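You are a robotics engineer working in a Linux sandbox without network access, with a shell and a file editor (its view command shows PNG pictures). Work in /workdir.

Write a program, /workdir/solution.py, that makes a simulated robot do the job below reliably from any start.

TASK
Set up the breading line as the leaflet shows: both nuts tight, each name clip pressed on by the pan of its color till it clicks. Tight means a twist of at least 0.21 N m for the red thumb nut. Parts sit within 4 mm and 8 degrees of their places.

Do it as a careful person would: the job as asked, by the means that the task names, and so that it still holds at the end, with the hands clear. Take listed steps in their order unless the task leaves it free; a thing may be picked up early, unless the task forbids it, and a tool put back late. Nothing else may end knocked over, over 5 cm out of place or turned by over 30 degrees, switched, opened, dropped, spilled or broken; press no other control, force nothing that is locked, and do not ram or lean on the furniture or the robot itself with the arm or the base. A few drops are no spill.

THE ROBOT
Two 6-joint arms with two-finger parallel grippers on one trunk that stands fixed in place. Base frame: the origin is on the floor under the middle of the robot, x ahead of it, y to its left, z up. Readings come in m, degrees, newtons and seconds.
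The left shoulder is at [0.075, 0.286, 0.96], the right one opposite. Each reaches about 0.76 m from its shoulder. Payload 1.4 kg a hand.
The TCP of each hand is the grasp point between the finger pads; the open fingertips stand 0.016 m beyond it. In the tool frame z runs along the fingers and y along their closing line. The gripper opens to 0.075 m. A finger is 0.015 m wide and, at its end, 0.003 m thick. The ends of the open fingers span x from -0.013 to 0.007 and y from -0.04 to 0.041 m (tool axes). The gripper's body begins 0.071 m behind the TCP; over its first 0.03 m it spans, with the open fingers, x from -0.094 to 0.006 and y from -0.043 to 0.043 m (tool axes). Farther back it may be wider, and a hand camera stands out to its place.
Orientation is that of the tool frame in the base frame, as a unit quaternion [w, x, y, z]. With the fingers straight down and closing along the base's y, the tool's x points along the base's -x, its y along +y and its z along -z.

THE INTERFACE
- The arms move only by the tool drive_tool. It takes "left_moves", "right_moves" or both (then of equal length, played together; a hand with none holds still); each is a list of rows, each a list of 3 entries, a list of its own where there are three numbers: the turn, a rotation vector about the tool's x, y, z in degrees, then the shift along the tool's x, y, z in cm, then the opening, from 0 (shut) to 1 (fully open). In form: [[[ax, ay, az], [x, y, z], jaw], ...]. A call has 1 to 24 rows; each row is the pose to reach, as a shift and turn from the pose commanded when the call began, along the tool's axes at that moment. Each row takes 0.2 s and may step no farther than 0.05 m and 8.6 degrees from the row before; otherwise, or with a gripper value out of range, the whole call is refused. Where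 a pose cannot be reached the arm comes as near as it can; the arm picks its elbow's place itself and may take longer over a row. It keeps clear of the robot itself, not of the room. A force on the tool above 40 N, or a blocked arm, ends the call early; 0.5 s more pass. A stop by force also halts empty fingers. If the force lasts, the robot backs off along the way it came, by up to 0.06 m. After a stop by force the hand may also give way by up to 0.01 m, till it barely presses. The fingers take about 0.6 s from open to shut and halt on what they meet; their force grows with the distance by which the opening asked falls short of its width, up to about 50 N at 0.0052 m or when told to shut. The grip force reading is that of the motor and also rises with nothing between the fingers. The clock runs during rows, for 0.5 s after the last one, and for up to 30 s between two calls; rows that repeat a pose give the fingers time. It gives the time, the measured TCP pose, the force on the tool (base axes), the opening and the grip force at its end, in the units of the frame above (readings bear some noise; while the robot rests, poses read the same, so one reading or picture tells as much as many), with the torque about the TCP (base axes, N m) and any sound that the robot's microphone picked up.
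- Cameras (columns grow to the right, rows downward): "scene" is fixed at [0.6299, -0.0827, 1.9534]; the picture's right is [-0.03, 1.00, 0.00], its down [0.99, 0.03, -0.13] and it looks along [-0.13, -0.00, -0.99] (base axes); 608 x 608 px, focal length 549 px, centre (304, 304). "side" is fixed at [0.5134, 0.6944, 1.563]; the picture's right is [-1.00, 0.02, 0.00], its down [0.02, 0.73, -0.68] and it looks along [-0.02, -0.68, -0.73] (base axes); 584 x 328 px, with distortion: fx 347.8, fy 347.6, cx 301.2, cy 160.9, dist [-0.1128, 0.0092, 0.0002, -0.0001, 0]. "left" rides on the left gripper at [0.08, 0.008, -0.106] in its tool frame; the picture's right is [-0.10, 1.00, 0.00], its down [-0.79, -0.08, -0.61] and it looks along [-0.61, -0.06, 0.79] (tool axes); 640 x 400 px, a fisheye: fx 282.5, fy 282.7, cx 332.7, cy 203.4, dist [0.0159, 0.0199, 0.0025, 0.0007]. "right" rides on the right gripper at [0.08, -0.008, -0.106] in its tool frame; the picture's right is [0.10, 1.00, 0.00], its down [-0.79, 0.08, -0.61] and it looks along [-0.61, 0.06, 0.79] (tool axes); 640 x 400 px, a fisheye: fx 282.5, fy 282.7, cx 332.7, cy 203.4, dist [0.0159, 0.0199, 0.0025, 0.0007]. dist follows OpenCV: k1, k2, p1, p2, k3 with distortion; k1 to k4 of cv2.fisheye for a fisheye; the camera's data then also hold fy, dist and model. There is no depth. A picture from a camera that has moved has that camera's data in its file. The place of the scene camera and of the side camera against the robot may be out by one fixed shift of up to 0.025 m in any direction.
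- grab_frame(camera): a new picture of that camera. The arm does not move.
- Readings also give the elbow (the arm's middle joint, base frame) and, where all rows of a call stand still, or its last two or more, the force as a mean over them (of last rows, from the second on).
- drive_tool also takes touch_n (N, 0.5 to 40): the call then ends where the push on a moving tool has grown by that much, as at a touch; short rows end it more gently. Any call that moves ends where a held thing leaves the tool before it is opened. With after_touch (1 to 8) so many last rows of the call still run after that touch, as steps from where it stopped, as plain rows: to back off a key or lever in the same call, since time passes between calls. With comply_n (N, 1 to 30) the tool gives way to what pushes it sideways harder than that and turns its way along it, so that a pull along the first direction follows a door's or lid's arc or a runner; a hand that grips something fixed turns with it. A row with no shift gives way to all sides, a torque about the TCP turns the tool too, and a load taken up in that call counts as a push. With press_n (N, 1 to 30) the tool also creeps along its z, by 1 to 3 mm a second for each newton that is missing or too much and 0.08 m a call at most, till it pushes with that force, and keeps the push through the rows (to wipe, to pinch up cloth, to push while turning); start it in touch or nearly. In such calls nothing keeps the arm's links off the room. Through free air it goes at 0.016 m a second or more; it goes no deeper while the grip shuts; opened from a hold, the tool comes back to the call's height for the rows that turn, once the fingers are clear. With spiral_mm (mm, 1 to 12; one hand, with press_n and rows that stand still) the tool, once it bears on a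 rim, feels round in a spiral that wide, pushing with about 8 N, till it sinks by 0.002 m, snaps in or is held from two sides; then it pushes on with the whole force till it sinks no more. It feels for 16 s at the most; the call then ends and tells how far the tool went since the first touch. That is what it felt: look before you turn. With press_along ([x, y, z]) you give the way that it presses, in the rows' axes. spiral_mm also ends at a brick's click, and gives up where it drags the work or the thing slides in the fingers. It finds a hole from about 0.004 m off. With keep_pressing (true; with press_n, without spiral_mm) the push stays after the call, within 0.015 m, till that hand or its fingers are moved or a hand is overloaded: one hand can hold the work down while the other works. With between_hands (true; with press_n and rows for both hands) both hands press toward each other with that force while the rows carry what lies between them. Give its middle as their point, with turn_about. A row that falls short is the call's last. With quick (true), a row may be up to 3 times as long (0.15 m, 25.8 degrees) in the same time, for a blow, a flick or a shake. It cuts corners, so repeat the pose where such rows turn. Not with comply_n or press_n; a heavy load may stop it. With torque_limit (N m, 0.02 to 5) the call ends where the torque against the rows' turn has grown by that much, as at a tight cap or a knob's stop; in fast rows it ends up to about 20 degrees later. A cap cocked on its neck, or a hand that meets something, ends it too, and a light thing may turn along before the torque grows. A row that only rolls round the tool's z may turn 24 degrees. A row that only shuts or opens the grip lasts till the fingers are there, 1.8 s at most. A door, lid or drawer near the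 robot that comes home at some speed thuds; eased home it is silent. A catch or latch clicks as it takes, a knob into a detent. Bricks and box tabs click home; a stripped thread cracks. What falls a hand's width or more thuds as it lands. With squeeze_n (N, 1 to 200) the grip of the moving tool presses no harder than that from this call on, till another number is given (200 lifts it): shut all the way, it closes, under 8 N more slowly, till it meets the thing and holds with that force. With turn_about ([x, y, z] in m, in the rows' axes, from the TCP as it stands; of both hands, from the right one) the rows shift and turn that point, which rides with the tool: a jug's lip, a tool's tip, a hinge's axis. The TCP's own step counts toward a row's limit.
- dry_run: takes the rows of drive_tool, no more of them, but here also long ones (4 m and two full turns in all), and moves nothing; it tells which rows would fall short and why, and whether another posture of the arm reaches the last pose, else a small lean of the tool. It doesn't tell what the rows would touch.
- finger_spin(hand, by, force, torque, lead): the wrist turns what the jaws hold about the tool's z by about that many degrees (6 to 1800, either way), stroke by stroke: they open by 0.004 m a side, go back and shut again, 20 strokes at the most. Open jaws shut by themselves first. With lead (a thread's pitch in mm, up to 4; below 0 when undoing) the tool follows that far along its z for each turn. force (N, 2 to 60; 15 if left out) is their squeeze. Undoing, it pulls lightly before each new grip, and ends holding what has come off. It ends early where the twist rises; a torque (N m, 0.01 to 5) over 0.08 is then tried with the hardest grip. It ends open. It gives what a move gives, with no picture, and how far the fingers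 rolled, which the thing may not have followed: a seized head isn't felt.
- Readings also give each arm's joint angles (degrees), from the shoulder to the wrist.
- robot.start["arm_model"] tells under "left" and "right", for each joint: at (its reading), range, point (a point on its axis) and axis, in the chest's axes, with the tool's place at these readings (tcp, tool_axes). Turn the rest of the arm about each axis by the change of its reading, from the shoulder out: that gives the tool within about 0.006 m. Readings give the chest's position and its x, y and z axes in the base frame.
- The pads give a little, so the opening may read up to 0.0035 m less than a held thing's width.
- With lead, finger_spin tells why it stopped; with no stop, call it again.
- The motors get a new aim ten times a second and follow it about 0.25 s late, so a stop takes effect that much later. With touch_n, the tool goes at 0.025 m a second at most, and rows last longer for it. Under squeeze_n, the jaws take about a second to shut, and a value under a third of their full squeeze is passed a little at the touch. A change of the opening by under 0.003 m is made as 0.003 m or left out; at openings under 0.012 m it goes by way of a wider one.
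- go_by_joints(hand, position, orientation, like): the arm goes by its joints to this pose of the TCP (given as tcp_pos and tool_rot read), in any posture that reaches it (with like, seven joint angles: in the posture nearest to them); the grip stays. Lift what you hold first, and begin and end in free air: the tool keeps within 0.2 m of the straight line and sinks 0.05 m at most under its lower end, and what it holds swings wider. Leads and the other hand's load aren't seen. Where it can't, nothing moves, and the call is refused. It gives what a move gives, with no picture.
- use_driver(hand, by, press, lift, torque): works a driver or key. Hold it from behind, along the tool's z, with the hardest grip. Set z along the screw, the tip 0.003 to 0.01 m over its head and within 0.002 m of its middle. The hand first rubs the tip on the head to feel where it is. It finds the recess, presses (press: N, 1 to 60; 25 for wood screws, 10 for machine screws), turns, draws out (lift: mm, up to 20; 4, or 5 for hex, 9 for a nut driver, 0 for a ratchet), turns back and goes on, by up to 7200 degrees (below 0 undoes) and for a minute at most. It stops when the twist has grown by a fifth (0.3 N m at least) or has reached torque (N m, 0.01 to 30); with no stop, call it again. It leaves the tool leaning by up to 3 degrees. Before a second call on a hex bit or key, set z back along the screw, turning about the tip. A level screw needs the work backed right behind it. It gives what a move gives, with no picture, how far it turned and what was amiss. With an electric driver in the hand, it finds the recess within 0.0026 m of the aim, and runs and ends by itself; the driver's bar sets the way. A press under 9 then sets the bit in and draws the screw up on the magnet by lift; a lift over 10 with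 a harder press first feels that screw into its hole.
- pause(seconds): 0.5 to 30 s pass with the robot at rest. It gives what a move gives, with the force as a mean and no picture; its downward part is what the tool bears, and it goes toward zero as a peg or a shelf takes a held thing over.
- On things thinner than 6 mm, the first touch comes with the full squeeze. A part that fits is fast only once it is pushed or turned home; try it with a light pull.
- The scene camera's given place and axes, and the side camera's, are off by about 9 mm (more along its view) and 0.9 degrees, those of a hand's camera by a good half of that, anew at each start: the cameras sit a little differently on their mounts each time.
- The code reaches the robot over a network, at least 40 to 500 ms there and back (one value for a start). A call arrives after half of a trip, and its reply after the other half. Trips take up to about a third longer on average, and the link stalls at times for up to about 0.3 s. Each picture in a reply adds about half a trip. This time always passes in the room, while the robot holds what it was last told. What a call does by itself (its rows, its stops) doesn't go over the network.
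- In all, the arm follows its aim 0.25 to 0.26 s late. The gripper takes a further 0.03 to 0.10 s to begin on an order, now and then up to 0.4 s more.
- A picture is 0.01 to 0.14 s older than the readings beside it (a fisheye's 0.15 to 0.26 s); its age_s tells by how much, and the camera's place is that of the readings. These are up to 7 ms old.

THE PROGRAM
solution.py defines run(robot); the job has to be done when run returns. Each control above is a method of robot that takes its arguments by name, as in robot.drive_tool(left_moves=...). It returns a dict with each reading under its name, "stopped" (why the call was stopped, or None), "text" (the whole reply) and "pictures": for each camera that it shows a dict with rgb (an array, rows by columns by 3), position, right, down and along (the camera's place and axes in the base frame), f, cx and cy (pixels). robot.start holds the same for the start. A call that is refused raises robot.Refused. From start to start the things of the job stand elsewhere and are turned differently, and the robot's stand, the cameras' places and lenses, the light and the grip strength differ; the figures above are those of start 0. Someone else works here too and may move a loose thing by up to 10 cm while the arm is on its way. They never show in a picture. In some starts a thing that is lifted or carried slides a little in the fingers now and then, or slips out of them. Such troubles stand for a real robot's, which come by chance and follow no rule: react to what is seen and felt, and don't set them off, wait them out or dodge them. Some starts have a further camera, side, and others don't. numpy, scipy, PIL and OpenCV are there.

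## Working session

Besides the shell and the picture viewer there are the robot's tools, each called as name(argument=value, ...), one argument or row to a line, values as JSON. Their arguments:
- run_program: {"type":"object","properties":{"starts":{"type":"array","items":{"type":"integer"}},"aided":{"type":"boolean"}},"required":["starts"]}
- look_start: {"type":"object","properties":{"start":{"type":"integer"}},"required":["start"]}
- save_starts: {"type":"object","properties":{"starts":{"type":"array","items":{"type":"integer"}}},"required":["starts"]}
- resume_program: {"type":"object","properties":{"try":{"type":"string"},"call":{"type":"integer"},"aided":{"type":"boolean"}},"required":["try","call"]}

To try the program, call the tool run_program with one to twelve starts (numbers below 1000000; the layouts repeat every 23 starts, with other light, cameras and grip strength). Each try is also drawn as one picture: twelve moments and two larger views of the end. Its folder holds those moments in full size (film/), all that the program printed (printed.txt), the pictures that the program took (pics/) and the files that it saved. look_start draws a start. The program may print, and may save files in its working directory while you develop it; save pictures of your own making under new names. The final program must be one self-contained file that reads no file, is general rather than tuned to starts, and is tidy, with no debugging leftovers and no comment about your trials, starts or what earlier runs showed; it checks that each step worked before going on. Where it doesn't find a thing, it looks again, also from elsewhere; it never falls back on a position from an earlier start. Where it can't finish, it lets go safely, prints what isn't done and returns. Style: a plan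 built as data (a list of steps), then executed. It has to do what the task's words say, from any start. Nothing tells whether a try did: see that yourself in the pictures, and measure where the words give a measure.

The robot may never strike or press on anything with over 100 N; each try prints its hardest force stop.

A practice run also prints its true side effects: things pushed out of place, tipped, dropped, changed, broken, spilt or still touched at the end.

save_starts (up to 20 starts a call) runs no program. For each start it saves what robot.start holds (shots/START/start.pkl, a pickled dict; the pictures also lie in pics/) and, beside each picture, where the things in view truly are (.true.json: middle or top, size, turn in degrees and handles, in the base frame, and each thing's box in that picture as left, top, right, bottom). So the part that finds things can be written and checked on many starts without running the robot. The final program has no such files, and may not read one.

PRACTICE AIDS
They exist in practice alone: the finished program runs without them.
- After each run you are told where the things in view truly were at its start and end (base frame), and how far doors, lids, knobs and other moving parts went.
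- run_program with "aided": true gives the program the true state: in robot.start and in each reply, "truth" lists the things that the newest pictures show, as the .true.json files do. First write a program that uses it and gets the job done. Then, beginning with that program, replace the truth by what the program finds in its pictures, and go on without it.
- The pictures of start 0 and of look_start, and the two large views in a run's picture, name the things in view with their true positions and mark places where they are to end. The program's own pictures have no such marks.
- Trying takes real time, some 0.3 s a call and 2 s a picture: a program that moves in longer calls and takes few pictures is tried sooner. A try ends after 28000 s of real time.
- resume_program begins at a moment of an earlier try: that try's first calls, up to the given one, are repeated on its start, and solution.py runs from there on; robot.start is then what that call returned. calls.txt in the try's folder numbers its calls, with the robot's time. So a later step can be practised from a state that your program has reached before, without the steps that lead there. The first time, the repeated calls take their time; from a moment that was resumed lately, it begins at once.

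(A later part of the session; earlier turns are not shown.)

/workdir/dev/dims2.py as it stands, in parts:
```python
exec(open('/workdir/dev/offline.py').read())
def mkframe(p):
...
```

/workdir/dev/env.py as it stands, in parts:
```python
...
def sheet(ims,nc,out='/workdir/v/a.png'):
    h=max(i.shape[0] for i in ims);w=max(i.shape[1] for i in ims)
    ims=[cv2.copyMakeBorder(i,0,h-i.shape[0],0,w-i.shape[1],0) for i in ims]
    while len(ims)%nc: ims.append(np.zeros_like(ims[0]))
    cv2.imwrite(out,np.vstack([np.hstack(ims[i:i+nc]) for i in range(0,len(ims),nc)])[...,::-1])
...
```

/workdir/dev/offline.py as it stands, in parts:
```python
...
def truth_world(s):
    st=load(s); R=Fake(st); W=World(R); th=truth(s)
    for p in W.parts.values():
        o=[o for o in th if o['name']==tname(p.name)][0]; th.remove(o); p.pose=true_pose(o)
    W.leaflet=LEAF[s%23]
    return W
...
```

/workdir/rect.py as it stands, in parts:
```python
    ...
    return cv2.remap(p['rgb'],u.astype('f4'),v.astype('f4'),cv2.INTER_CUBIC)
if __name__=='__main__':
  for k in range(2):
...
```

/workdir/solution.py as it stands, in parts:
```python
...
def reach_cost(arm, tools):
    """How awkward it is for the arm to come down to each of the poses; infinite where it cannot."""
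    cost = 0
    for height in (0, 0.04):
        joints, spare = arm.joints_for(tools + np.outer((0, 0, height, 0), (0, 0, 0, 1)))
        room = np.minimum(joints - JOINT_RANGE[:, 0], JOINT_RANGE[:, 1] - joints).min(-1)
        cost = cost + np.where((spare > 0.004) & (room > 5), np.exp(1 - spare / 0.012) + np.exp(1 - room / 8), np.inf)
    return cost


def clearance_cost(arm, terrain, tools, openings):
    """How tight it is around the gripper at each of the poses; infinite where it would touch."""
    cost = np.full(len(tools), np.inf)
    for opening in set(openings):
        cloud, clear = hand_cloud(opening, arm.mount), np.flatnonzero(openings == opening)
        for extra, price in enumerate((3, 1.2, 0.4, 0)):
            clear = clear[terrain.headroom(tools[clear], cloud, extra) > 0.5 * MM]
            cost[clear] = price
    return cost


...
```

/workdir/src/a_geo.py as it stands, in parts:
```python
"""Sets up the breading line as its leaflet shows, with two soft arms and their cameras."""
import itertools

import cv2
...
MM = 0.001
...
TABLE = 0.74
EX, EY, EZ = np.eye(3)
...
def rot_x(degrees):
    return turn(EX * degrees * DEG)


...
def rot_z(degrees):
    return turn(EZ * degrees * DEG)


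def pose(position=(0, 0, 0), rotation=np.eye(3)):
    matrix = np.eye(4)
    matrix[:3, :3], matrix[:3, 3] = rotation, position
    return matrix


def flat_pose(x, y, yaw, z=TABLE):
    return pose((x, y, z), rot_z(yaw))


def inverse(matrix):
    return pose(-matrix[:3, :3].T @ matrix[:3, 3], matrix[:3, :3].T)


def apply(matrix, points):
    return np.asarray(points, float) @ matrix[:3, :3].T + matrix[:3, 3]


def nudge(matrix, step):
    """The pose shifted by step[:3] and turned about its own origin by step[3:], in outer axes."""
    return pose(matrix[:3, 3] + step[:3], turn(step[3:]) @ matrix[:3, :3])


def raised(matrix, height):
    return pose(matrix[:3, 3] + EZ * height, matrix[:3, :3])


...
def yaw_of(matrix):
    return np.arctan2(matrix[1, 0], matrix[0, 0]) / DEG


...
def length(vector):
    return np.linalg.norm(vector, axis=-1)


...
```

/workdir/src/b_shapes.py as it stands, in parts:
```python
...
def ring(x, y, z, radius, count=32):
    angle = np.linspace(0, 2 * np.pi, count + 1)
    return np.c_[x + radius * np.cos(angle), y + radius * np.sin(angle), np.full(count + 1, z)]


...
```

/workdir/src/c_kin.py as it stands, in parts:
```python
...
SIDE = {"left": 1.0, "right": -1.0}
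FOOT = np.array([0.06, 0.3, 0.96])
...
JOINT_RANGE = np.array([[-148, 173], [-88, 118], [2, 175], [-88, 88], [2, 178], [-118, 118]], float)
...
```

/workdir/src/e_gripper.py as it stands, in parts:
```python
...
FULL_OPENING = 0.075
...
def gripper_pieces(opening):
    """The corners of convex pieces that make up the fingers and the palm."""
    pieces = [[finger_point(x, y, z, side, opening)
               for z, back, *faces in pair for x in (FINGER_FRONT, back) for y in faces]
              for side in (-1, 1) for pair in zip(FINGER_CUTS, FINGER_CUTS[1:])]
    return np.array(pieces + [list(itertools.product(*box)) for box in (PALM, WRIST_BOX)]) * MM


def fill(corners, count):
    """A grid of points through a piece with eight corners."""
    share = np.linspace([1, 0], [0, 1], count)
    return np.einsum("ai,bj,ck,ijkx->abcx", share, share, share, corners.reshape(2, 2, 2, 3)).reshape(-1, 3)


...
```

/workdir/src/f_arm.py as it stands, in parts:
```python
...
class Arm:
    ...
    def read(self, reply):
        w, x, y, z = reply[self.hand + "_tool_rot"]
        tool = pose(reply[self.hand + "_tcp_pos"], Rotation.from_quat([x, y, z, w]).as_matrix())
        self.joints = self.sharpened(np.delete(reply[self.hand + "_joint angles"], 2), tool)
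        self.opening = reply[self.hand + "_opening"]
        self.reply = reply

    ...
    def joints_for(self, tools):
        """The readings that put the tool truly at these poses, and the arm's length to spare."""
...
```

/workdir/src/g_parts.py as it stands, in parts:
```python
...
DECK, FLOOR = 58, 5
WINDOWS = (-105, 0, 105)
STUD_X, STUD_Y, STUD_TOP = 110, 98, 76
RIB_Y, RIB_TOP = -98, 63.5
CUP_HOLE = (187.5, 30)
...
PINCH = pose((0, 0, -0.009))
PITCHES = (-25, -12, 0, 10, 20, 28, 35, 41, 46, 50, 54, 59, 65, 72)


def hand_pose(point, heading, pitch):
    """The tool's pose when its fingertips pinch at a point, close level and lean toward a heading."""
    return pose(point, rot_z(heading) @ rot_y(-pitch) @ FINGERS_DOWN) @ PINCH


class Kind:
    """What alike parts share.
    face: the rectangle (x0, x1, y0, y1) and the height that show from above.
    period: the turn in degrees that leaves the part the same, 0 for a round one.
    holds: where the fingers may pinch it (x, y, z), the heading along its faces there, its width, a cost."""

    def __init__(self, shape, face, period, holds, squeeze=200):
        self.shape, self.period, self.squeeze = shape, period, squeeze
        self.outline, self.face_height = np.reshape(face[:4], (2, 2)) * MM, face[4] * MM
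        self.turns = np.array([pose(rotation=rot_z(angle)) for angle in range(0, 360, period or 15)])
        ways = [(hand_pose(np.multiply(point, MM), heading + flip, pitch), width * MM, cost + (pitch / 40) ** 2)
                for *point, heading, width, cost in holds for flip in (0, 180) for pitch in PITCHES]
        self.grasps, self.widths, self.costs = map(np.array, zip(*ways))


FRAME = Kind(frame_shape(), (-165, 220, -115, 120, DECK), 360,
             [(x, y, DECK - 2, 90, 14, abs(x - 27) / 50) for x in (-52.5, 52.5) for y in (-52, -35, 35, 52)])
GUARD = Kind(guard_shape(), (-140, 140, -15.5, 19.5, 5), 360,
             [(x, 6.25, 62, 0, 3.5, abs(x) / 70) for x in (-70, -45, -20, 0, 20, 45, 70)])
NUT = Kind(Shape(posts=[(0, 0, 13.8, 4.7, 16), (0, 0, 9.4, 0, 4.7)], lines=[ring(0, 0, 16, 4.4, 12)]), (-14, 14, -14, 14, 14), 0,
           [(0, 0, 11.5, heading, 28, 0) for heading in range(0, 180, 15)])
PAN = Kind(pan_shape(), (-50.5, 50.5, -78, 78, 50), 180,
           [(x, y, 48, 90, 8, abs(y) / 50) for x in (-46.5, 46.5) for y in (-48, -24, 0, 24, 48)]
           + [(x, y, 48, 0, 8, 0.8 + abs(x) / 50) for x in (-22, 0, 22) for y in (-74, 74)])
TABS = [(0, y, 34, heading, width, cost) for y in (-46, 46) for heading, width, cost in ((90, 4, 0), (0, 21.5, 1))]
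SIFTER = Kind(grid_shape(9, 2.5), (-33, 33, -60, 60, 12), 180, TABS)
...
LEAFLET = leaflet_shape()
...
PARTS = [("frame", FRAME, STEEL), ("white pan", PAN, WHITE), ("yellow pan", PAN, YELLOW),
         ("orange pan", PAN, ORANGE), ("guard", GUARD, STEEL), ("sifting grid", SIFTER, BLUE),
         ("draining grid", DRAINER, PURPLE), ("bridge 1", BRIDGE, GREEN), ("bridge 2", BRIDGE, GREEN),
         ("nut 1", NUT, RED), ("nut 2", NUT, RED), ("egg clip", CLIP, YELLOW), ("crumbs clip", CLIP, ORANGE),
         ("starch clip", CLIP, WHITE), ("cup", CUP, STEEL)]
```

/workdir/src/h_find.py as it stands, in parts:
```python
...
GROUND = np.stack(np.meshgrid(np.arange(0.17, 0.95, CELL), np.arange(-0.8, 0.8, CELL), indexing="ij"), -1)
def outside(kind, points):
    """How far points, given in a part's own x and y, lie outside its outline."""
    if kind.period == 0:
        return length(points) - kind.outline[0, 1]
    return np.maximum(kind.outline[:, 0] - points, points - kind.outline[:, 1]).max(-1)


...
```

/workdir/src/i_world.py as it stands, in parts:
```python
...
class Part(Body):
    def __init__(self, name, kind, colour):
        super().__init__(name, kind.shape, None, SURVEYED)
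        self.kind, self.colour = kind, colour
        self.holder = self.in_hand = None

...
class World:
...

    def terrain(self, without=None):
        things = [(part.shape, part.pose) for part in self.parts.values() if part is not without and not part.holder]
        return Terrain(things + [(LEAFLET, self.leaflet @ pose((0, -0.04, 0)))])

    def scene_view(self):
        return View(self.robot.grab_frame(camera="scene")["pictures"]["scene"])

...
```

```bash
cd /workdir && python - <<'E'
import re
p='src/a_geo.py'; s=open(p).read()
s=s.replace("import itertools\n","import collections\nimport functools\nimport itertools\n")
open(p,'w').write(s)
p='src/g_parts.py'; s=open(p).read()
old=s[s.index("class Kind:"):s.index("FRAME = Kind(")]
new='''class Kind:
    """What alike parts share.
    face: the rectangle (x0, x1, y0, y1) and the height that show from above.
    period: the turn in degrees that leaves the part the same, 0 for a round one.
    holds: where the fingers may pinch it (x, y, z), the heading along its faces there, its width, a cost."""

    def __init__(self, shape, face, period, holds, squeeze=200):
        self.shape, self.period, self.squeeze = shape, period, squeeze
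        self.outline, self.face_height = np.reshape(face[:4], (2, 2)) * MM, face[4] * MM
        self.footprint = np.array(list(itertools.product(*np.linspace(*self.outline.T, 13).T, [0])))
        self.turns = np.array([pose(rotation=rot_z(angle)) for angle in range(0, 360, period or 15)])
        ways = [([hand_pose(np.multiply(point, MM), heading + flip + twist, pitch) for twist in TWISTS],
                 width * MM, cost + (pitch / 40) ** 2)
                for *point, heading, width, cost in holds for flip in (0, 180) for pitch in PITCHES]
        self.approaches, self.widths, self.costs = map(np.array, zip(*ways))
        self.grasps = self.approaches[:, 0]
        turned = (self.turns[:, None] @ self.grasps).reshape(len(self.turns), -1, 16)
        self.twins = np.array([length(rows[:, None] - turned[0]).argmin(1) for rows in turned])

    def any_turn(self, costs):
        """Costs by grasp, where each of the turns that leave the part the same will do."""
        return costs[..., self.twins].min(-2)


'''
s=s.replace(old,new)
s=s.replace("PITCHES = (-25, -12, 0, 10, 20, 28, 35, 41, 46, 50, 54, 59, 65, 72)\n","PITCHES = (-25, -12, 0, 10, 20, 28, 35, 41, 46, 50, 54, 59, 65, 72)\n# Fingers that shut askew on a part turn it their way; that takes one which is out of square reach.\nTWISTS = (0, -15, 15, -30, 30)\n")
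open(p,'w').write(s)
E
cat > src/j_terrain.py <<'E'
# ---------------------------------------------------------------- keeping the hand clear

MARGINS = (1, 2, 3, 5, 7, 10, 14, 20)
TERRAIN_ORIGIN, TERRAIN_SIZE = np.array([-0.1, -0.95]), (1200, 1900)


def cells_of(points):
    cells = ((points[..., :2] - TERRAIN_ORIGIN) / MM + 0.5).astype(np.int32)
    return cells.clip(0, np.subtract(TERRAIN_SIZE, 1))


def paint(image, points, value):
    """Fills the convex hull of points on a map with cells of 1 mm."""
    return cv2.fillConvexPoly(image, cv2.convexHull(cells_of(points)[:, ::-1].astype(np.int32)), value)


def placed(poses, points):
    """The points at each of the poses."""
    return points @ np.swapaxes(poses[..., :3, :3], -1, -2) + poses[..., None, :3, 3]


class Terrain:
    """The height of what stands on the table, grown sideways by each of the margins."""

    def __init__(self, things):
        tops = []
        for shape, at in things:
            solids = [list(itertools.product(*box)) for box in np.stack([shape.low, shape.high], -1)]
            solids += [np.vstack([ring(x, y, z, radius) for z in ends]) for x, y, radius, *ends in shape.posts]
            tops += [apply(at, corners) for corners in solids]
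        heights = np.full(TERRAIN_SIZE, TABLE, np.float32)
        for corners in sorted(tops, key=lambda corners: corners[:, 2].max()):
            paint(heights, corners, float(corners[:, 2].max()))
        self.layers = []
        for step in np.diff((0, *MARGINS)):
            heights = cv2.dilate(heights, cv2.getStructuringElement(cv2.MORPH_ELLIPSE, (2 * step + 1,) * 2))
            self.layers.append(heights)
        self.layers = np.array(self.layers)

    def headroom(self, poses, cloud, extra=0):
        """For each pose, how high a cloud stays over the terrain, with its margins so many levels wider."""
        points, levels = placed(poses, cloud[0]), cloud[1]
        cells = cells_of(points)
        ground = self.layers[np.minimum(levels + extra, len(MARGINS) - 1), cells[..., 0], cells[..., 1]]
        return (points[..., 2] - ground - levels * MM).min(-1)


@functools.cache
def hand_cloud(opening_mm):
    """Points on the gripper and its camera, with the level of margin that each needs."""
    pieces = [*gripper_pieces(opening_mm * MM), *(np.array(list(itertools.product(*box))) * MM for box in CAMERA)]
    points = np.vstack([fill(corners, count) for corners, count in zip(pieces, (6, 4, 4, 3) * 2 + (7, 4, 3, 4))])
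    points = points[np.unique((points / 0.003).round(), axis=0, return_index=True)[1]]
    return points, np.digitize(-points[:, 2], np.array([0, 15, 35, 55]) * MM)


E
sed -i 's/^CAMERA_STALK = .*/CAMERA = [(68, 92), (-20, 20), (-118, -94)], [(0, 80), (-12, 12), (-125, -100)]/' src/e_gripper.py
cat > src/k_choose.py <<'E'
# ---------------------------------------------------------------- choosing arms, grasps and places

FINGER_ROOM, RELEASE_ROOM = 0.012, 0.007
HANDLING_COST, TOWING_COST = 4, 2
DECK_SPOTS = [pose(np.array([x, y, DECK]) * MM, rot_z(yaw))
              for x, ys in ((-143, (-35, 0, 35)), (-52.5, (-60, 0, 60)), (52.5, (-60, 0, 60)), (175, (-60, 0, 60)))
              for y in ys for yaw in (-90, 90)]
STROKE_HEADINGS, STROKE_PITCHES = np.arange(-270, 270, 6), (0, 15, 28, 35, 41, 46, 50)
STROKE_HEIGHT, STROKE_OPENING, LONGEST_STROKE = 0.016, 0.037, 90
STROKES = np.array([[hand_pose(EZ * STROKE_HEIGHT, heading, pitch) for heading in STROKE_HEADINGS]
                    for pitch in STROKE_PITCHES])
FRICTION_RADIUS = 0.19

Way = collections.namedtuple("Way", "cost arm grasp twist spot")
Tow = collections.namedtuple("Tow", "arm grasp shift frames blockers")


def reach_cost(arm, tools):
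    """How awkward it is for the arm to come down to each of the poses; infinite where it cannot."""
    cost = 0
    for height in (0, 0.04):
        joints, spare = arm.joints_for(tools + np.outer((0, 0, height, 0), (0, 0, 0, 1)))
        room = np.minimum(joints - JOINT_RANGE[:, 0], JOINT_RANGE[:, 1] - joints).min(-1)
        cost = cost + np.where((spare > 0.004) & (room > 5), np.exp(1 - spare / 0.012) + np.exp(1 - room / 8), np.inf)
    return cost


def clearance_cost(terrain, tools, openings):
    """How tight it is around the gripper at each of the poses; infinite where it would touch."""
    openings = np.broadcast_to(np.minimum(openings, FULL_OPENING) / MM, tools.shape[:-2]).round().ravel()
    flat, cost = tools.reshape(-1, 4, 4), np.full(len(openings), np.inf)
    for opening, first in itertools.product(set(openings), range(0, len(flat), 1000)):
        clear = first + np.flatnonzero(openings[first:first + 1000] == opening)
        for extra, price in enumerate((3, 1.2, 0.4, 0)):
            clear = clear[terrain.headroom(flat[clear], hand_cloud(opening), extra) > 0.5 * MM]
            cost[clear] = price
    return cost.reshape(tools.shape[:-2])


def tool_costs(arms, terrain, tools, openings, wanted=True):
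    """For each arm, the cost of having its hand at each of the poses."""
    costs = np.where(wanted, [reach_cost(arm, tools) for arm in arms], np.inf)
    usable = np.isfinite(costs).any(0)
    costs[:, usable] += clearance_cost(terrain, tools[usable], np.broadcast_to(openings, usable.shape)[usable])
    return costs


def finger_room(twist):
    return FINGER_ROOM + np.abs(twist) * 0.6 * MM


def pick_costs(world, part):
    """The cost of taking a part from where it is, by arm, grasp and twist."""
    kind, twists = part.kind, np.array(TWISTS)
    tools = part.pose @ kind.approaches
    turned = tools @ np.linalg.inv(kind.grasps)[:, None]
    free = world.floor_room(turned, part) > 0
    free &= (kind.period > 0) & (part.carrier is None)
    costs = tool_costs(world.arms, world.terrain(), tools, kind.widths[:, None] + finger_room(twists), free | (twists == 0))
    return costs + kind.costs[:, None] + np.abs(twists) / 6


def seat_costs(world, part, seat, frame):
    """The cost of letting a part go at its seat, by arm and grasp, were the frame at this pose."""
    kind, riders = part.kind, [other for other in world.seated() if other is not part]
    shift = frame @ inverse(world.frame.pose)
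    terrain = Terrain([(other.shape, shift @ other.pose) for other in [world.frame] + riders])
    costs = tool_costs(world.arms, terrain, frame @ seat.goals[:, None] @ kind.grasps, kind.widths + seat.room)
    return kind.any_turn((costs + seat.prices[:, None]).min(1))


def free_spots(world, part, lane):
    """Poses on the table where a part could stand for a while, the roomiest first, with their costs."""
    places = np.vstack(GROUND[::6, ::6])
    places = places[np.min([length(places - FOOT[:2] * (1, side)) for side in SIDE.values()], 0) < 0.68]
    spots = np.array([flat_pose(0, 0, yaw) for yaw in range(0, part.kind.period or 1, 30)])[:, None].repeat(len(places), 1)
    spots[..., :2, 3] = places
    room = world.floor_room(spots, part, lane)
    costs = 2 * np.exp(-room / 0.025) + 2 * length(places - part.pose[:2, 3])
    costs[(room < 0.008) | ~world.over_table(spots, part)] = np.inf
    chosen = []
    for row, cost in zip(spots, costs):
        for _ in range(max(12, 60 // len(spots))):
            best = cost.argmin()
            chosen += [(row[best], cost[best])] if np.isfinite(cost[best]) else []
            cost[length(places - places[best]) < 0.035] = np.inf
    return chosen


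def best_way(world, costs, spot=None, extra=0):
    arm, grasp, twist = np.unravel_index(costs.argmin(), costs.shape)
    return Way(costs.min() + extra, world.arms[arm], grasp, twist, spot)


def way_by_spot(world, part, picks, seats, frames=None):
    """The best way to a spot from which the part can go on to its seat, after the frame has gone through frames."""
    kind, lane = part.kind, [] if frames is None else frames
    shift = np.eye(4) if frames is None else frames[-1] @ inverse(world.frame.pose)
    choices = [(spot, spot, cost) for spot, cost in free_spots(world, part, lane)]
    if kind is GUARD:
        choices += [(world.frame.pose @ spot, shift @ world.frame.pose @ spot, 1) for spot in DECK_SPOTS]
    if not choices:
        return Way(np.inf, None, 0, 0, None)
    spots, later, costs = map(np.array, zip(*choices))
    things = world.things(without=part)
    moved = [(shape, shift @ at) if shape is FRAME.shape else (shape, at) for shape, at in things]
    openings = kind.widths + FINGER_ROOM
    wanted = np.isfinite(kind.any_turn(picks.min(-1)))[:, None]
    down = kind.any_turn(tool_costs(world.arms, Terrain(things), spots[:, None] @ kind.grasps, openings, wanted))
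    up = tool_costs(world.arms, Terrain(moved), later[:, None] @ kind.grasps, openings) + kind.costs
    onward = np.minimum((up + seats[:, None]).min((0, 2)), up.min((0, 2)) + 5 * HANDLING_COST)
    ways = [best_way(world, picks + down[:, k, :, None], spot, costs[k] + onward[k] + HANDLING_COST)
            for k, spot in enumerate(spots)]
    return min(ways, key=lambda way: way.cost)


def way_to_seat(world, part, seat):
    """The best way for a part toward its seat: straight there, or to a spot where it is taken anew."""
    picks, seats = pick_costs(world, part), seat_costs(world, part, seat, world.frame.pose)
    ways = [best_way(world, picks + seats[..., None])]
    if np.isfinite(picks.min()) and ways[0].cost > picks.min() + seats.min() + HANDLING_COST + 2:
        ways.append(way_by_spot(world, part, picks, seats))
    return min(ways, key=lambda way: way.cost)


def stroke_costs(costs):
    """From the costs along STROKE_HEADINGS, those of strokes by their first heading and their span."""
    spans = np.arange(3, LONGEST_STROKE // 6 + 1)
    sums = np.cumsum(np.minimum(costs, 1e4), -1)
    first = np.arange(len(STROKE_HEADINGS) - spans[-1] - 1)
    means = (sums[..., first[:, None] + spans + 1] - sums[..., first[:, None]]) / (spans + 1)
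    return means + 30 / spans, first + 1, spans


@functools.cache
def seat_tools(seats):
    """For each seat, the hand's poses there in the frame's axes, with their costs among the parts before it."""
    frame, found = flat_pose(0.5, 0, 0), []
    things = [(FRAME.shape, frame)]
    for seat in seats:
        terrain, kind = Terrain(things), seat.kind
        tools = seat.goals[:, None] @ kind.grasps
        costs = clearance_cost(terrain, frame @ tools, kind.widths + seat.room) + kind.costs + seat.prices[:, None]
        if kind is NUT:
            tools = seat.pose @ STROKES
            found.append((tools, clearance_cost(terrain, frame @ tools, STROKE_OPENING)))
        else:
            found.append((tools[costs < costs.min() + 6], costs[costs < costs.min() + 6]))
        things.append((kind.shape, frame @ seat.pose))
    return found


def working_costs(world, seats, frames):
    """How awkward all the seats are to reach with the frame at each of these poses."""
    total = 0
    for seat, (tools, costs) in zip(seats, seat_tools(seats)):
        clear = np.isfinite(costs)
        reach = np.full((len(world.arms), len(frames), *costs.shape), np.inf)
        reach[:, :, clear] = [reach_cost(arm, frames[:, None] @ tools[clear]) + costs[clear] for arm in world.arms]
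        if seat.kind is NUT:
            reach = stroke_costs(reach)[0]
        total = total + np.minimum(np.moveaxis(reach, 1, 0).reshape(len(frames), -1).min(1), 40)
    return total


def towed(frame, point, shift):
    """The frame's poses while a point of it is drawn along a straight way; it swings in behind that point."""
    frames, count = [], max(1, round(float(length(shift)) / 0.015))
    for _ in range(count):
        lever = frame[:3, :3] @ (point - (*FRAME.outline.mean(1), 0))
        swing = np.cross(lever, shift / count)[2] / (FRICTION_RADIUS ** 2 + length(lever[:2]) ** 2)
        frame = nudge(frame @ pose(point), np.r_[shift / count, 0, 0, swing]) @ pose(-point)
        frames.append(frame)
    return np.array(frames)


def choose_tow(world, seats, fixed):
    """How best to draw the frame to where all its seats are in reach, if at all. Parts in fixed stay."""
    frame, loose = world.frame.pose, world.loose()
    grips = tool_costs(world.arms, world.terrain(), frame @ FRAME.grasps, FRAME.widths + FINGER_ROOM) + FRAME.costs
    points = (FRAME.grasps @ inverse(PINCH))[:, :3, 3].round(4)
    options = []
    for point in np.unique(points, axis=0):
        own = np.flatnonzero((points == point).all(1))
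        for reach, angle in itertools.product(np.arange(0.03, 0.26, 0.02), range(140, 221, 10)):
            shift = rot_z(angle) @ EX * reach
            ends = pose(shift) @ frame @ FRAME.grasps[own]
            costs = grips[:, own] + [reach_cost(arm, ends) for arm in world.arms]
            arm, grasp = np.unravel_index(costs.argmin(), costs.shape)
            frames = towed(frame, point, shift)
            if costs.min() < 12 and world.over_table(frames[-1], world.frame):
                gaps = np.array([outside(FRAME, placed(np.linalg.inv(frames) @ part.pose, part.kind.footprint)[..., :2]).min()
                                 for part in loose])
                blockers = [part for part, room in zip(loose, gaps) if room < 0.004 + 0.04 * reach]
                cost = TOWING_COST + 0.5 * costs.min() + 10 * reach + np.exp(-gaps.clip(0) / 0.012).sum()
                cost += sum(1000 if part in fixed else HANDLING_COST * (0.5 + part.kind.face_height / 0.05) for part in blockers)
                options.append((cost, Tow(world.arms[arm], own[grasp], shift, frames, blockers)))
    poses = [frame] + [tow.frames[-1] for _, tow in options]
    keys = np.round([[at[0, 3] / 0.015, at[1, 3] / 0.04, yaw_of(at) / 6] for at in poses])
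    _, first, same = np.unique(keys, axis=0, return_index=True, return_inverse=True)
    totals = working_costs(world, seats, np.array(poses)[first])[same.ravel()] + ([0] + [cost for cost, _ in options])
    return options[totals.argmin() - 1][1] if totals.argmin() else None


E
cat > src/m_plan.py <<'E'
# ---------------------------------------------------------------- the plan

class Seat:
    """Where one of some alike parts belongs, in mm from the frame's foot.
    entry, release: how far over its place the part meets its seat, and is let go.
    leans: by how many degrees it may be tipped as it goes on."""

    def __init__(self, names, place, entry, release, leans=(0,), room=RELEASE_ROOM, finish=None):
        self.names, self.pose, self.room, self.finish = names, pose(np.multiply(place, MM)), room, finish
        self.kind = next(kind for name, kind, _ in PARTS if name in names)
        self.entry, self.release = entry * MM, release * MM
        self.goals = np.array([raised(self.pose, self.release) @ pose(rotation=rot_x(lean)) for lean in leans])
        self.prices = (np.array(leans) / 10) ** 2


NUTS, BRIDGES = ("nut 1", "nut 2"), ("bridge 1", "bridge 2")
SEATS = (Seat(["guard"], (0, STUD_Y, DECK), 18, 8, range(-24, 25, 4), 0.018),
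   *[Seat(NUTS, (x, STUD_Y, 64), 12, 6) for x in (-STUD_X, STUD_X)],
   *[Seat([n+" pan"], (x, 0, 10), 48, 14) for n,x in zip(("white","yellow","orange"),WINDOWS)],
   *[Seat([n+" grid"], (x, 0, 12), 48, 8) for n,x in zip(("sifting","draining"),WINDOWS)],
   *[Seat(BRIDGES, (x, 0, 49.5), 10.5, 1) for x in (-52.5,52.5)],
   *[Seat([n+" clip"], (x, RIB_Y, DECK), 5.5, 0) for n,x in zip(("starch","egg","crumbs"),WINDOWS)],
   Seat(["cup"], (*CUP_HOLE, FLOOR), 53, 6))
E
python - <<'E'
p='/workdir/src/i_world.py'; s=open(p).read()
old=s[s.index("    def terrain(self"):s.index("    def scene_view")]
new='''    def seated(self):
        return [part for part in self.parts.values() if part.seat]

    def loose(self):
        """The parts that stand on the table, but for the frame."""
        return [part for part in self.parts.values() if not part.carrier and part is not self.frame]

    def things(self, without=None):
        things = [(part.shape, part.pose) for part in self.parts.values() if part is not without and not part.holder]
        return things + [(LEAFLET, self.leaflet @ pose((0, -0.04, 0)))]

    def terrain(self, without=None):
        return Terrain(self.things(without))

    def floor_room(self, poses, part, frames=()):
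        """How far a part at each of the poses would be from other things, and from the frame at further poses."""
        free = np.ones(TERRAIN_SIZE, np.uint8)
        for shape, at in self.things(without=part) + [(FRAME.shape, at) for at in frames]:
            paint(free, apply(at, shape.points), 0)
        cells = cells_of(placed(poses, part.kind.footprint))
        return cv2.distanceTransform(free, cv2.DIST_L2, 3)[cells[..., 0], cells[..., 1]].min(-1) * MM

    def over_table(self, poses, part):
        """Whether a part at each of the poses would stand where the table is known to be."""
        cells = cells_of(placed(poses, part.kind.footprint))
        return self.table[cells[..., 0], cells[..., 1]].all(-1)

    def outline_table(self):
        """The table is known to lie under the parts and between them."""
        points = np.vstack([apply(part.pose, part.kind.footprint) for part in self.parts.values()])
        self.table = paint(np.zeros(TERRAIN_SIZE, np.uint8), points, 1)

    def move_frame(self, to):
        shift = to @ inverse(self.frame.pose)
        for part in self.parts.values():
            if part is self.frame or part.carrier == "frame":
                part.pose = shift @ part.pose

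'''
s=s.replace(old,new).replace("self.holder = self.in_hand = None","self.holder = self.in_hand = self.seat = None")
open(p,'w').write(s)
E
cat > dev/t_plan.py <<'E'
exec(open('/workdir/dev/offline.py').read())
GROUPS=[SEATS[:1],SEATS[1:3],SEATS[3:6],SEATS[6:8],SEATS[8:10],SEATS[10:13],SEATS[13:]]
def gname(part,w):
    g=part.kind.grasps[w.grasp]; return '%s%d%s'%(w.arm.hand[0].upper(),PITCHES[w.grasp%14],'t%d'%TWISTS[w.twist] if w.twist else '')
def sketch(W,s,before):
    im=np.zeros((330,560,3),'u1'); px=lambda P:np.c_[280-(P[:,1])*400,380-P[:,0]*400].round().astype(int)
    for poses,f in((before,0.35),({n:p.pose for n,p in W.parts.items()},1)):
        for n,p in W.parts.items():
            c=np.exp(np.array([p.colour[1]+p.colour[2],p.colour[2],0])*1.5); c=c/c.max()*255*f
            for x,y in px(apply(poses[n],p.shape.points)):
                if 0<=x<560 and 0<=y<330: im[y,x]=c
    cv2.putText(im,str(s),(4,16),0,.5,(255,255,255)); return im
def play(s):
    W=truth_world(s); W.outline_table(); out=[]; t0=time.time(); fixed=[]; before={n:p.pose for n,p in W.parts.items()}
    for _ in range(5):
        tow=choose_tow(W,SEATS,fixed)
        if not tow: break
        for part in tow.blockers:
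            seats=np.min([seat_costs(W,part,x,tow.frames[-1]) for x in SEATS if part.name in x.names],0)
            w=way_by_spot(W,part,pick_costs(W,part),seats,tow.frames)
            if not np.isfinite(w.cost): fixed.append(part); out.append(part.name+' FIXED'); break
            part.pose=w.spot; part.carrier='frame' if w.spot[2,3]>TABLE+.01 else None
            out.append('%s>%s %.0f'%(part.name,'deck' if part.carrier else 'aside',w.cost))
        else:
            if tow.blockers and any(p.carrier for p in tow.blockers): continue
            W.move_frame(tow.frames[-1]); out.append('tow %s%d (%.2f %.2f %.0f)'%(tow.arm.hand[0],PITCHES[tow.grasp%14],*W.frame.pose[:2,3],yaw_of(W.frame.pose)))
    im=sketch(W,s,before); out.append('|')
    for group in GROUPS:
        todo=list(group); hops=0
        while todo:
            opts=[(way_to_seat(W,W.parts[n],x),W.parts[n],x) for x in todo for n in x.names if not W.parts[n].seat]
            w,part,x=min(opts,key=lambda o:o[0].cost); hops+=1
            if not np.isfinite(w.cost) or hops>7:
                out.append('**%s FAIL pick %.0f**'%(part.name,pick_costs(W,part).min())); w=w._replace(spot=None)
            elif w.spot is not None:
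                part.pose=w.spot; part.carrier='frame' if w.spot[2,3]>TABLE+.01 else None; out.append('%s>relay %s %.0f'%(part.name,gname(part,w),w.cost)); continue
            elif w.cost>6: out.append('%s %s %.0f'%(part.name,gname(part,w),w.cost))
            part.pose=W.frame.pose@x.pose; part.carrier='frame'; part.seat=x; todo.remove(x)
            if part.kind is NUT:
                c,first,spans=stroke_costs(tool_costs(W.arms,W.terrain(part),part.pose@STROKES,STROKE_OPENING)); a,p,f,k=np.unravel_index(c.argmin(),c.shape)
                out.append('[%s%d %d+%d %.0f]'%('LR'[a],STROKE_PITCHES[p],STROKE_HEADINGS[first[f]],spans[k]*6,c.min()))
    print(s,'; '.join(out),'%.0fs'%(time.time()-t0),flush=True); return im
if __name__=='__main__':
    from multiprocessing import Pool
    ims=Pool(2).map(play,[int(a) for a in sys.argv[1:]] or range(23),1); sheet(ims,4)
E
export OMP_NUM_THREADS=1 OPENBLAS_NUM_THREADS=1; time python dev/t_plan.py 0 15
```

```text
0 guard>deck 12; tow r28 (0.53 -0.05 -87); |; guard R35 7; [R50 -258+54 4]; nut 1>relay L10 10; [L50 12+66 3] 14s
15 guard>deck 13; nut 1>aside 6; nut 2>aside 6; egg clip>aside 6; tow l59 (0.54 0.02 -92); |; guard R54 7; [R50 -258+60 3]; nut 2>relay R28 7; [L50 24+54 4]; sifting grid R50t15 8 18s
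real	0m19.640s
user	0m30.241s
sys	0m3.315s
```

```bash
cd /workdir && export OMP_NUM_THREADS=1 OPENBLAS_NUM_THREADS=1; time python dev/t_plan.py | sort -n
```

```text
0 guard>deck 12; tow r28 (0.53 -0.05 -87); |; guard R35 7; [R50 -258+54 4]; nut 1>relay L10 10; [L50 12+66 3] 15s
1 guard>deck 10; nut 2 FIXED; nut 1>aside 6; tow r41 (0.56 -0.14 -83); |; guard R28 8; [R50 102+36 5]; [L50 24+54 5]; yellow pan>relay L50 10; **sifting grid FAIL pick inf** 19s
2 guard>deck 15; nut 2>aside 7; crumbs clip>aside 6; starch clip>aside 7; tow r46 (0.56 0.05 -92); |; guard R59 9; [R50 -258+54 4]; nut 1>relay L28 13; [L50 30+48 4]; sifting grid>relay R35 26; sifting grid>relay R20 25; sifting grid>relay R20 25; sifting grid>relay R20 25; sifting grid>relay R20 25; sifting grid>relay R20 25; **sifting grid FAIL pick 0** 21s
3 guard>deck 10; nut 2>aside 6; tow r28 (0.54 -0.08 -96); |; [R50 -258+66 3]; [L50 36+42 5]; sifting grid>relay R54 10 15s
4 guard>deck 10; tow l41 (0.53 0.05 -94); |; guard L35 7; [L50 24+60 4]; [R50 -258+66 3]; yellow pan>relay L65 10; sifting grid R54t30 10 15s
5 guard>deck 13; tow l41 (0.56 0.08 -97); |; guard R72 7; [L50 42+36 5]; [R50 -258+54 4]; sifting grid>relay R50t-15 31; sifting grid>relay R20 26; sifting grid>relay R20 26; sifting grid>relay R20 26; sifting grid>relay R20 26; sifting grid>relay R20 26; **sifting grid FAIL pick 1**; bridge 1>relay R0 7 21s
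6 guard>aside 8; tow r28 (0.57 -0.11 78); |; [R50 -54+78 3]; [L50 174+60 4]; white pan>relay L10 7; yellow pan>relay L65 12; sifting grid R54 8; draining grid>relay R54 9; crumbs clip>relay L46 27; crumbs clip>relay R0 24; crumbs clip>relay R0 24; crumbs clip>relay R0 24; crumbs clip>relay R0 24; **crumbs clip FAIL pick 0** 28s
7 guard>deck 11; tow l41 (0.55 0.04 -82); |; [L50 12+66 3]; [R50 -258+36 6]; sifting grid R54t-15 6 12s
8 guard>deck 11; tow r41 (0.55 -0.04 -81); |; [L50 12+66 3]; [R50 102+42 5] 12s
9 guard>deck 11; nut 2>aside 6; egg clip>aside 6; crumbs clip>aside 5; starch clip>aside 7; tow l41 (0.56 0.03 -76); |; [L50 6+72 3]; [R50 102+18 12]; yellow pan>relay L65 11; sifting grid>relay R41 9 19s
10 guard>deck 8; tow r41 (0.55 -0.17 88); |; [L50 -204+72 3]; [R0 162+84 3]; white pan>relay L10 6; yellow pan>relay L41 15; yellow pan R41 6; draining grid>relay R46 8 24s
11 guard>deck 12; tow r50 (0.56 0.01 -82); |; guard L59 6; [L50 12+66 3]; nut 1>relay L28 7; [R50 -258+36 6]; draining grid R41t15 7 14s
12 guard>deck 10; starch clip FIXED; tow r35 (0.57 -0.09 -80); |; guard>relay R20 26; guard>relay R20 26; guard>relay R20 26; guard>relay R20 26; guard>relay R20 26; guard>relay R20 26; guard>relay R20 26; **guard FAIL pick 1**; [L50 18+60 4]; [R50 -258+30 7]; sifting grid>relay R54 11; bridge 1 R28t30 7 25s
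13 guard>deck 11; tow l35 (0.55 0.05 -96); |; guard L35 8; [R50 -258+66 3]; [L50 30+48 4]; sifting grid>relay R46 13 15s
14 guard>deck 13; tow l41 (0.55 0.09 -93); |; guard L35 8; [L50 30+48 4]; [R50 102+54 4]; sifting grid>relay R35 8 15s
15 guard>deck 13; nut 1>aside 6; nut 2>aside 6; egg clip>aside 6; tow l59 (0.54 0.02 -92); |; guard R54 7; [R50 -258+60 3]; nut 2>relay R28 7; [L50 24+54 4]; sifting grid R50t15 8 18s
16 guard>deck 12; nut 1>aside 6; egg clip FIXED; |; **guard FAIL pick 1**; [L50 60+18 13]; nut 2>relay R0 24; nut 2>relay R0 24; nut 2>relay R0 24; nut 2>relay R0 24; nut 2>relay R0 24; nut 2>relay R0 24; **nut 2 FAIL pick 0**; [L0 -264+90 10002]; yellow pan>relay L54 10; draining grid R54t-15 6; sifting grid>relay R46t15 30; sifting grid>relay R20 25; sifting grid>relay R20 25; sifting grid>relay R20 25; sifting grid>relay R20 25; sifting grid>relay R20 25; **sifting grid FAIL pick 1** 41s
17 guard>deck 8; nut 1>aside 6; crumbs clip>aside 6; tow l20 (0.51 0.19 -97); |; [L50 30+48 4]; [R50 108+60 4]; draining grid>relay R28 8; sifting grid>relay R50t15 11 19s
18 guard>deck 11; crumbs clip>aside 5; tow l41 (0.53 0.16 -100); |; [L50 36+42 5]; [R50 -258+66 3]; sifting grid>relay R41 8 16s
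19 tow l20 (0.53 0.05 104); |; [L50 -216+84 2]; [R50 -54+66 3]; bridge 1>relay R0 8; egg clip>relay L0 7 17s
20 guard>deck 13; bridge 1>aside 7; bridge 1>aside 8; nut 1>aside 6; crumbs clip>aside 6; starch clip>aside 8; tow l54 (0.56 0.11 -97); |; guard L35 8; [R50 -258+54 4]; [L50 42+36 5]; draining grid R41 6; sifting grid>relay R59t-15 30; sifting grid>relay R41 26; sifting grid>relay R41 26; sifting grid>relay R41 26; sifting grid>relay R41 26; sifting grid>relay R41 26; **sifting grid FAIL pick 1**; bridge 2>relay R20 25; bridge 2>relay R20 25; bridge 2>relay R20 25; bridge 2>relay R20 25; bridge 2>relay R20 25; bridge 2>relay R20 25; **bridge 2 FAIL pick 1** 25s
21 guard>deck 8; tow l20 (0.47 0.21 -96); |; [L50 18+60 4]; [R50 -258+78 3]; sifting grid>relay R46 7 15s
22 guard>deck 15; nut 2>aside 6; draining grid>aside 8; bridge 1>aside 6; nut 2>aside 6; crumbs clip>aside 6; tow l46 (0.58 -0.02 -101); |; guard>relay L28 27; guard>relay L28 27; guard>relay L28 27; guard>relay L28 27; guard>relay L28 27; guard>relay L28 27; guard>relay L28 27; **guard FAIL pick 1**; [R50 -258+66 3]; [L50 60+18 13]; yellow pan L65t-15 9; sifting grid R50 7 20s
real	3m50.047s
user	6m36.:00s
sys	0m39.785s
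```

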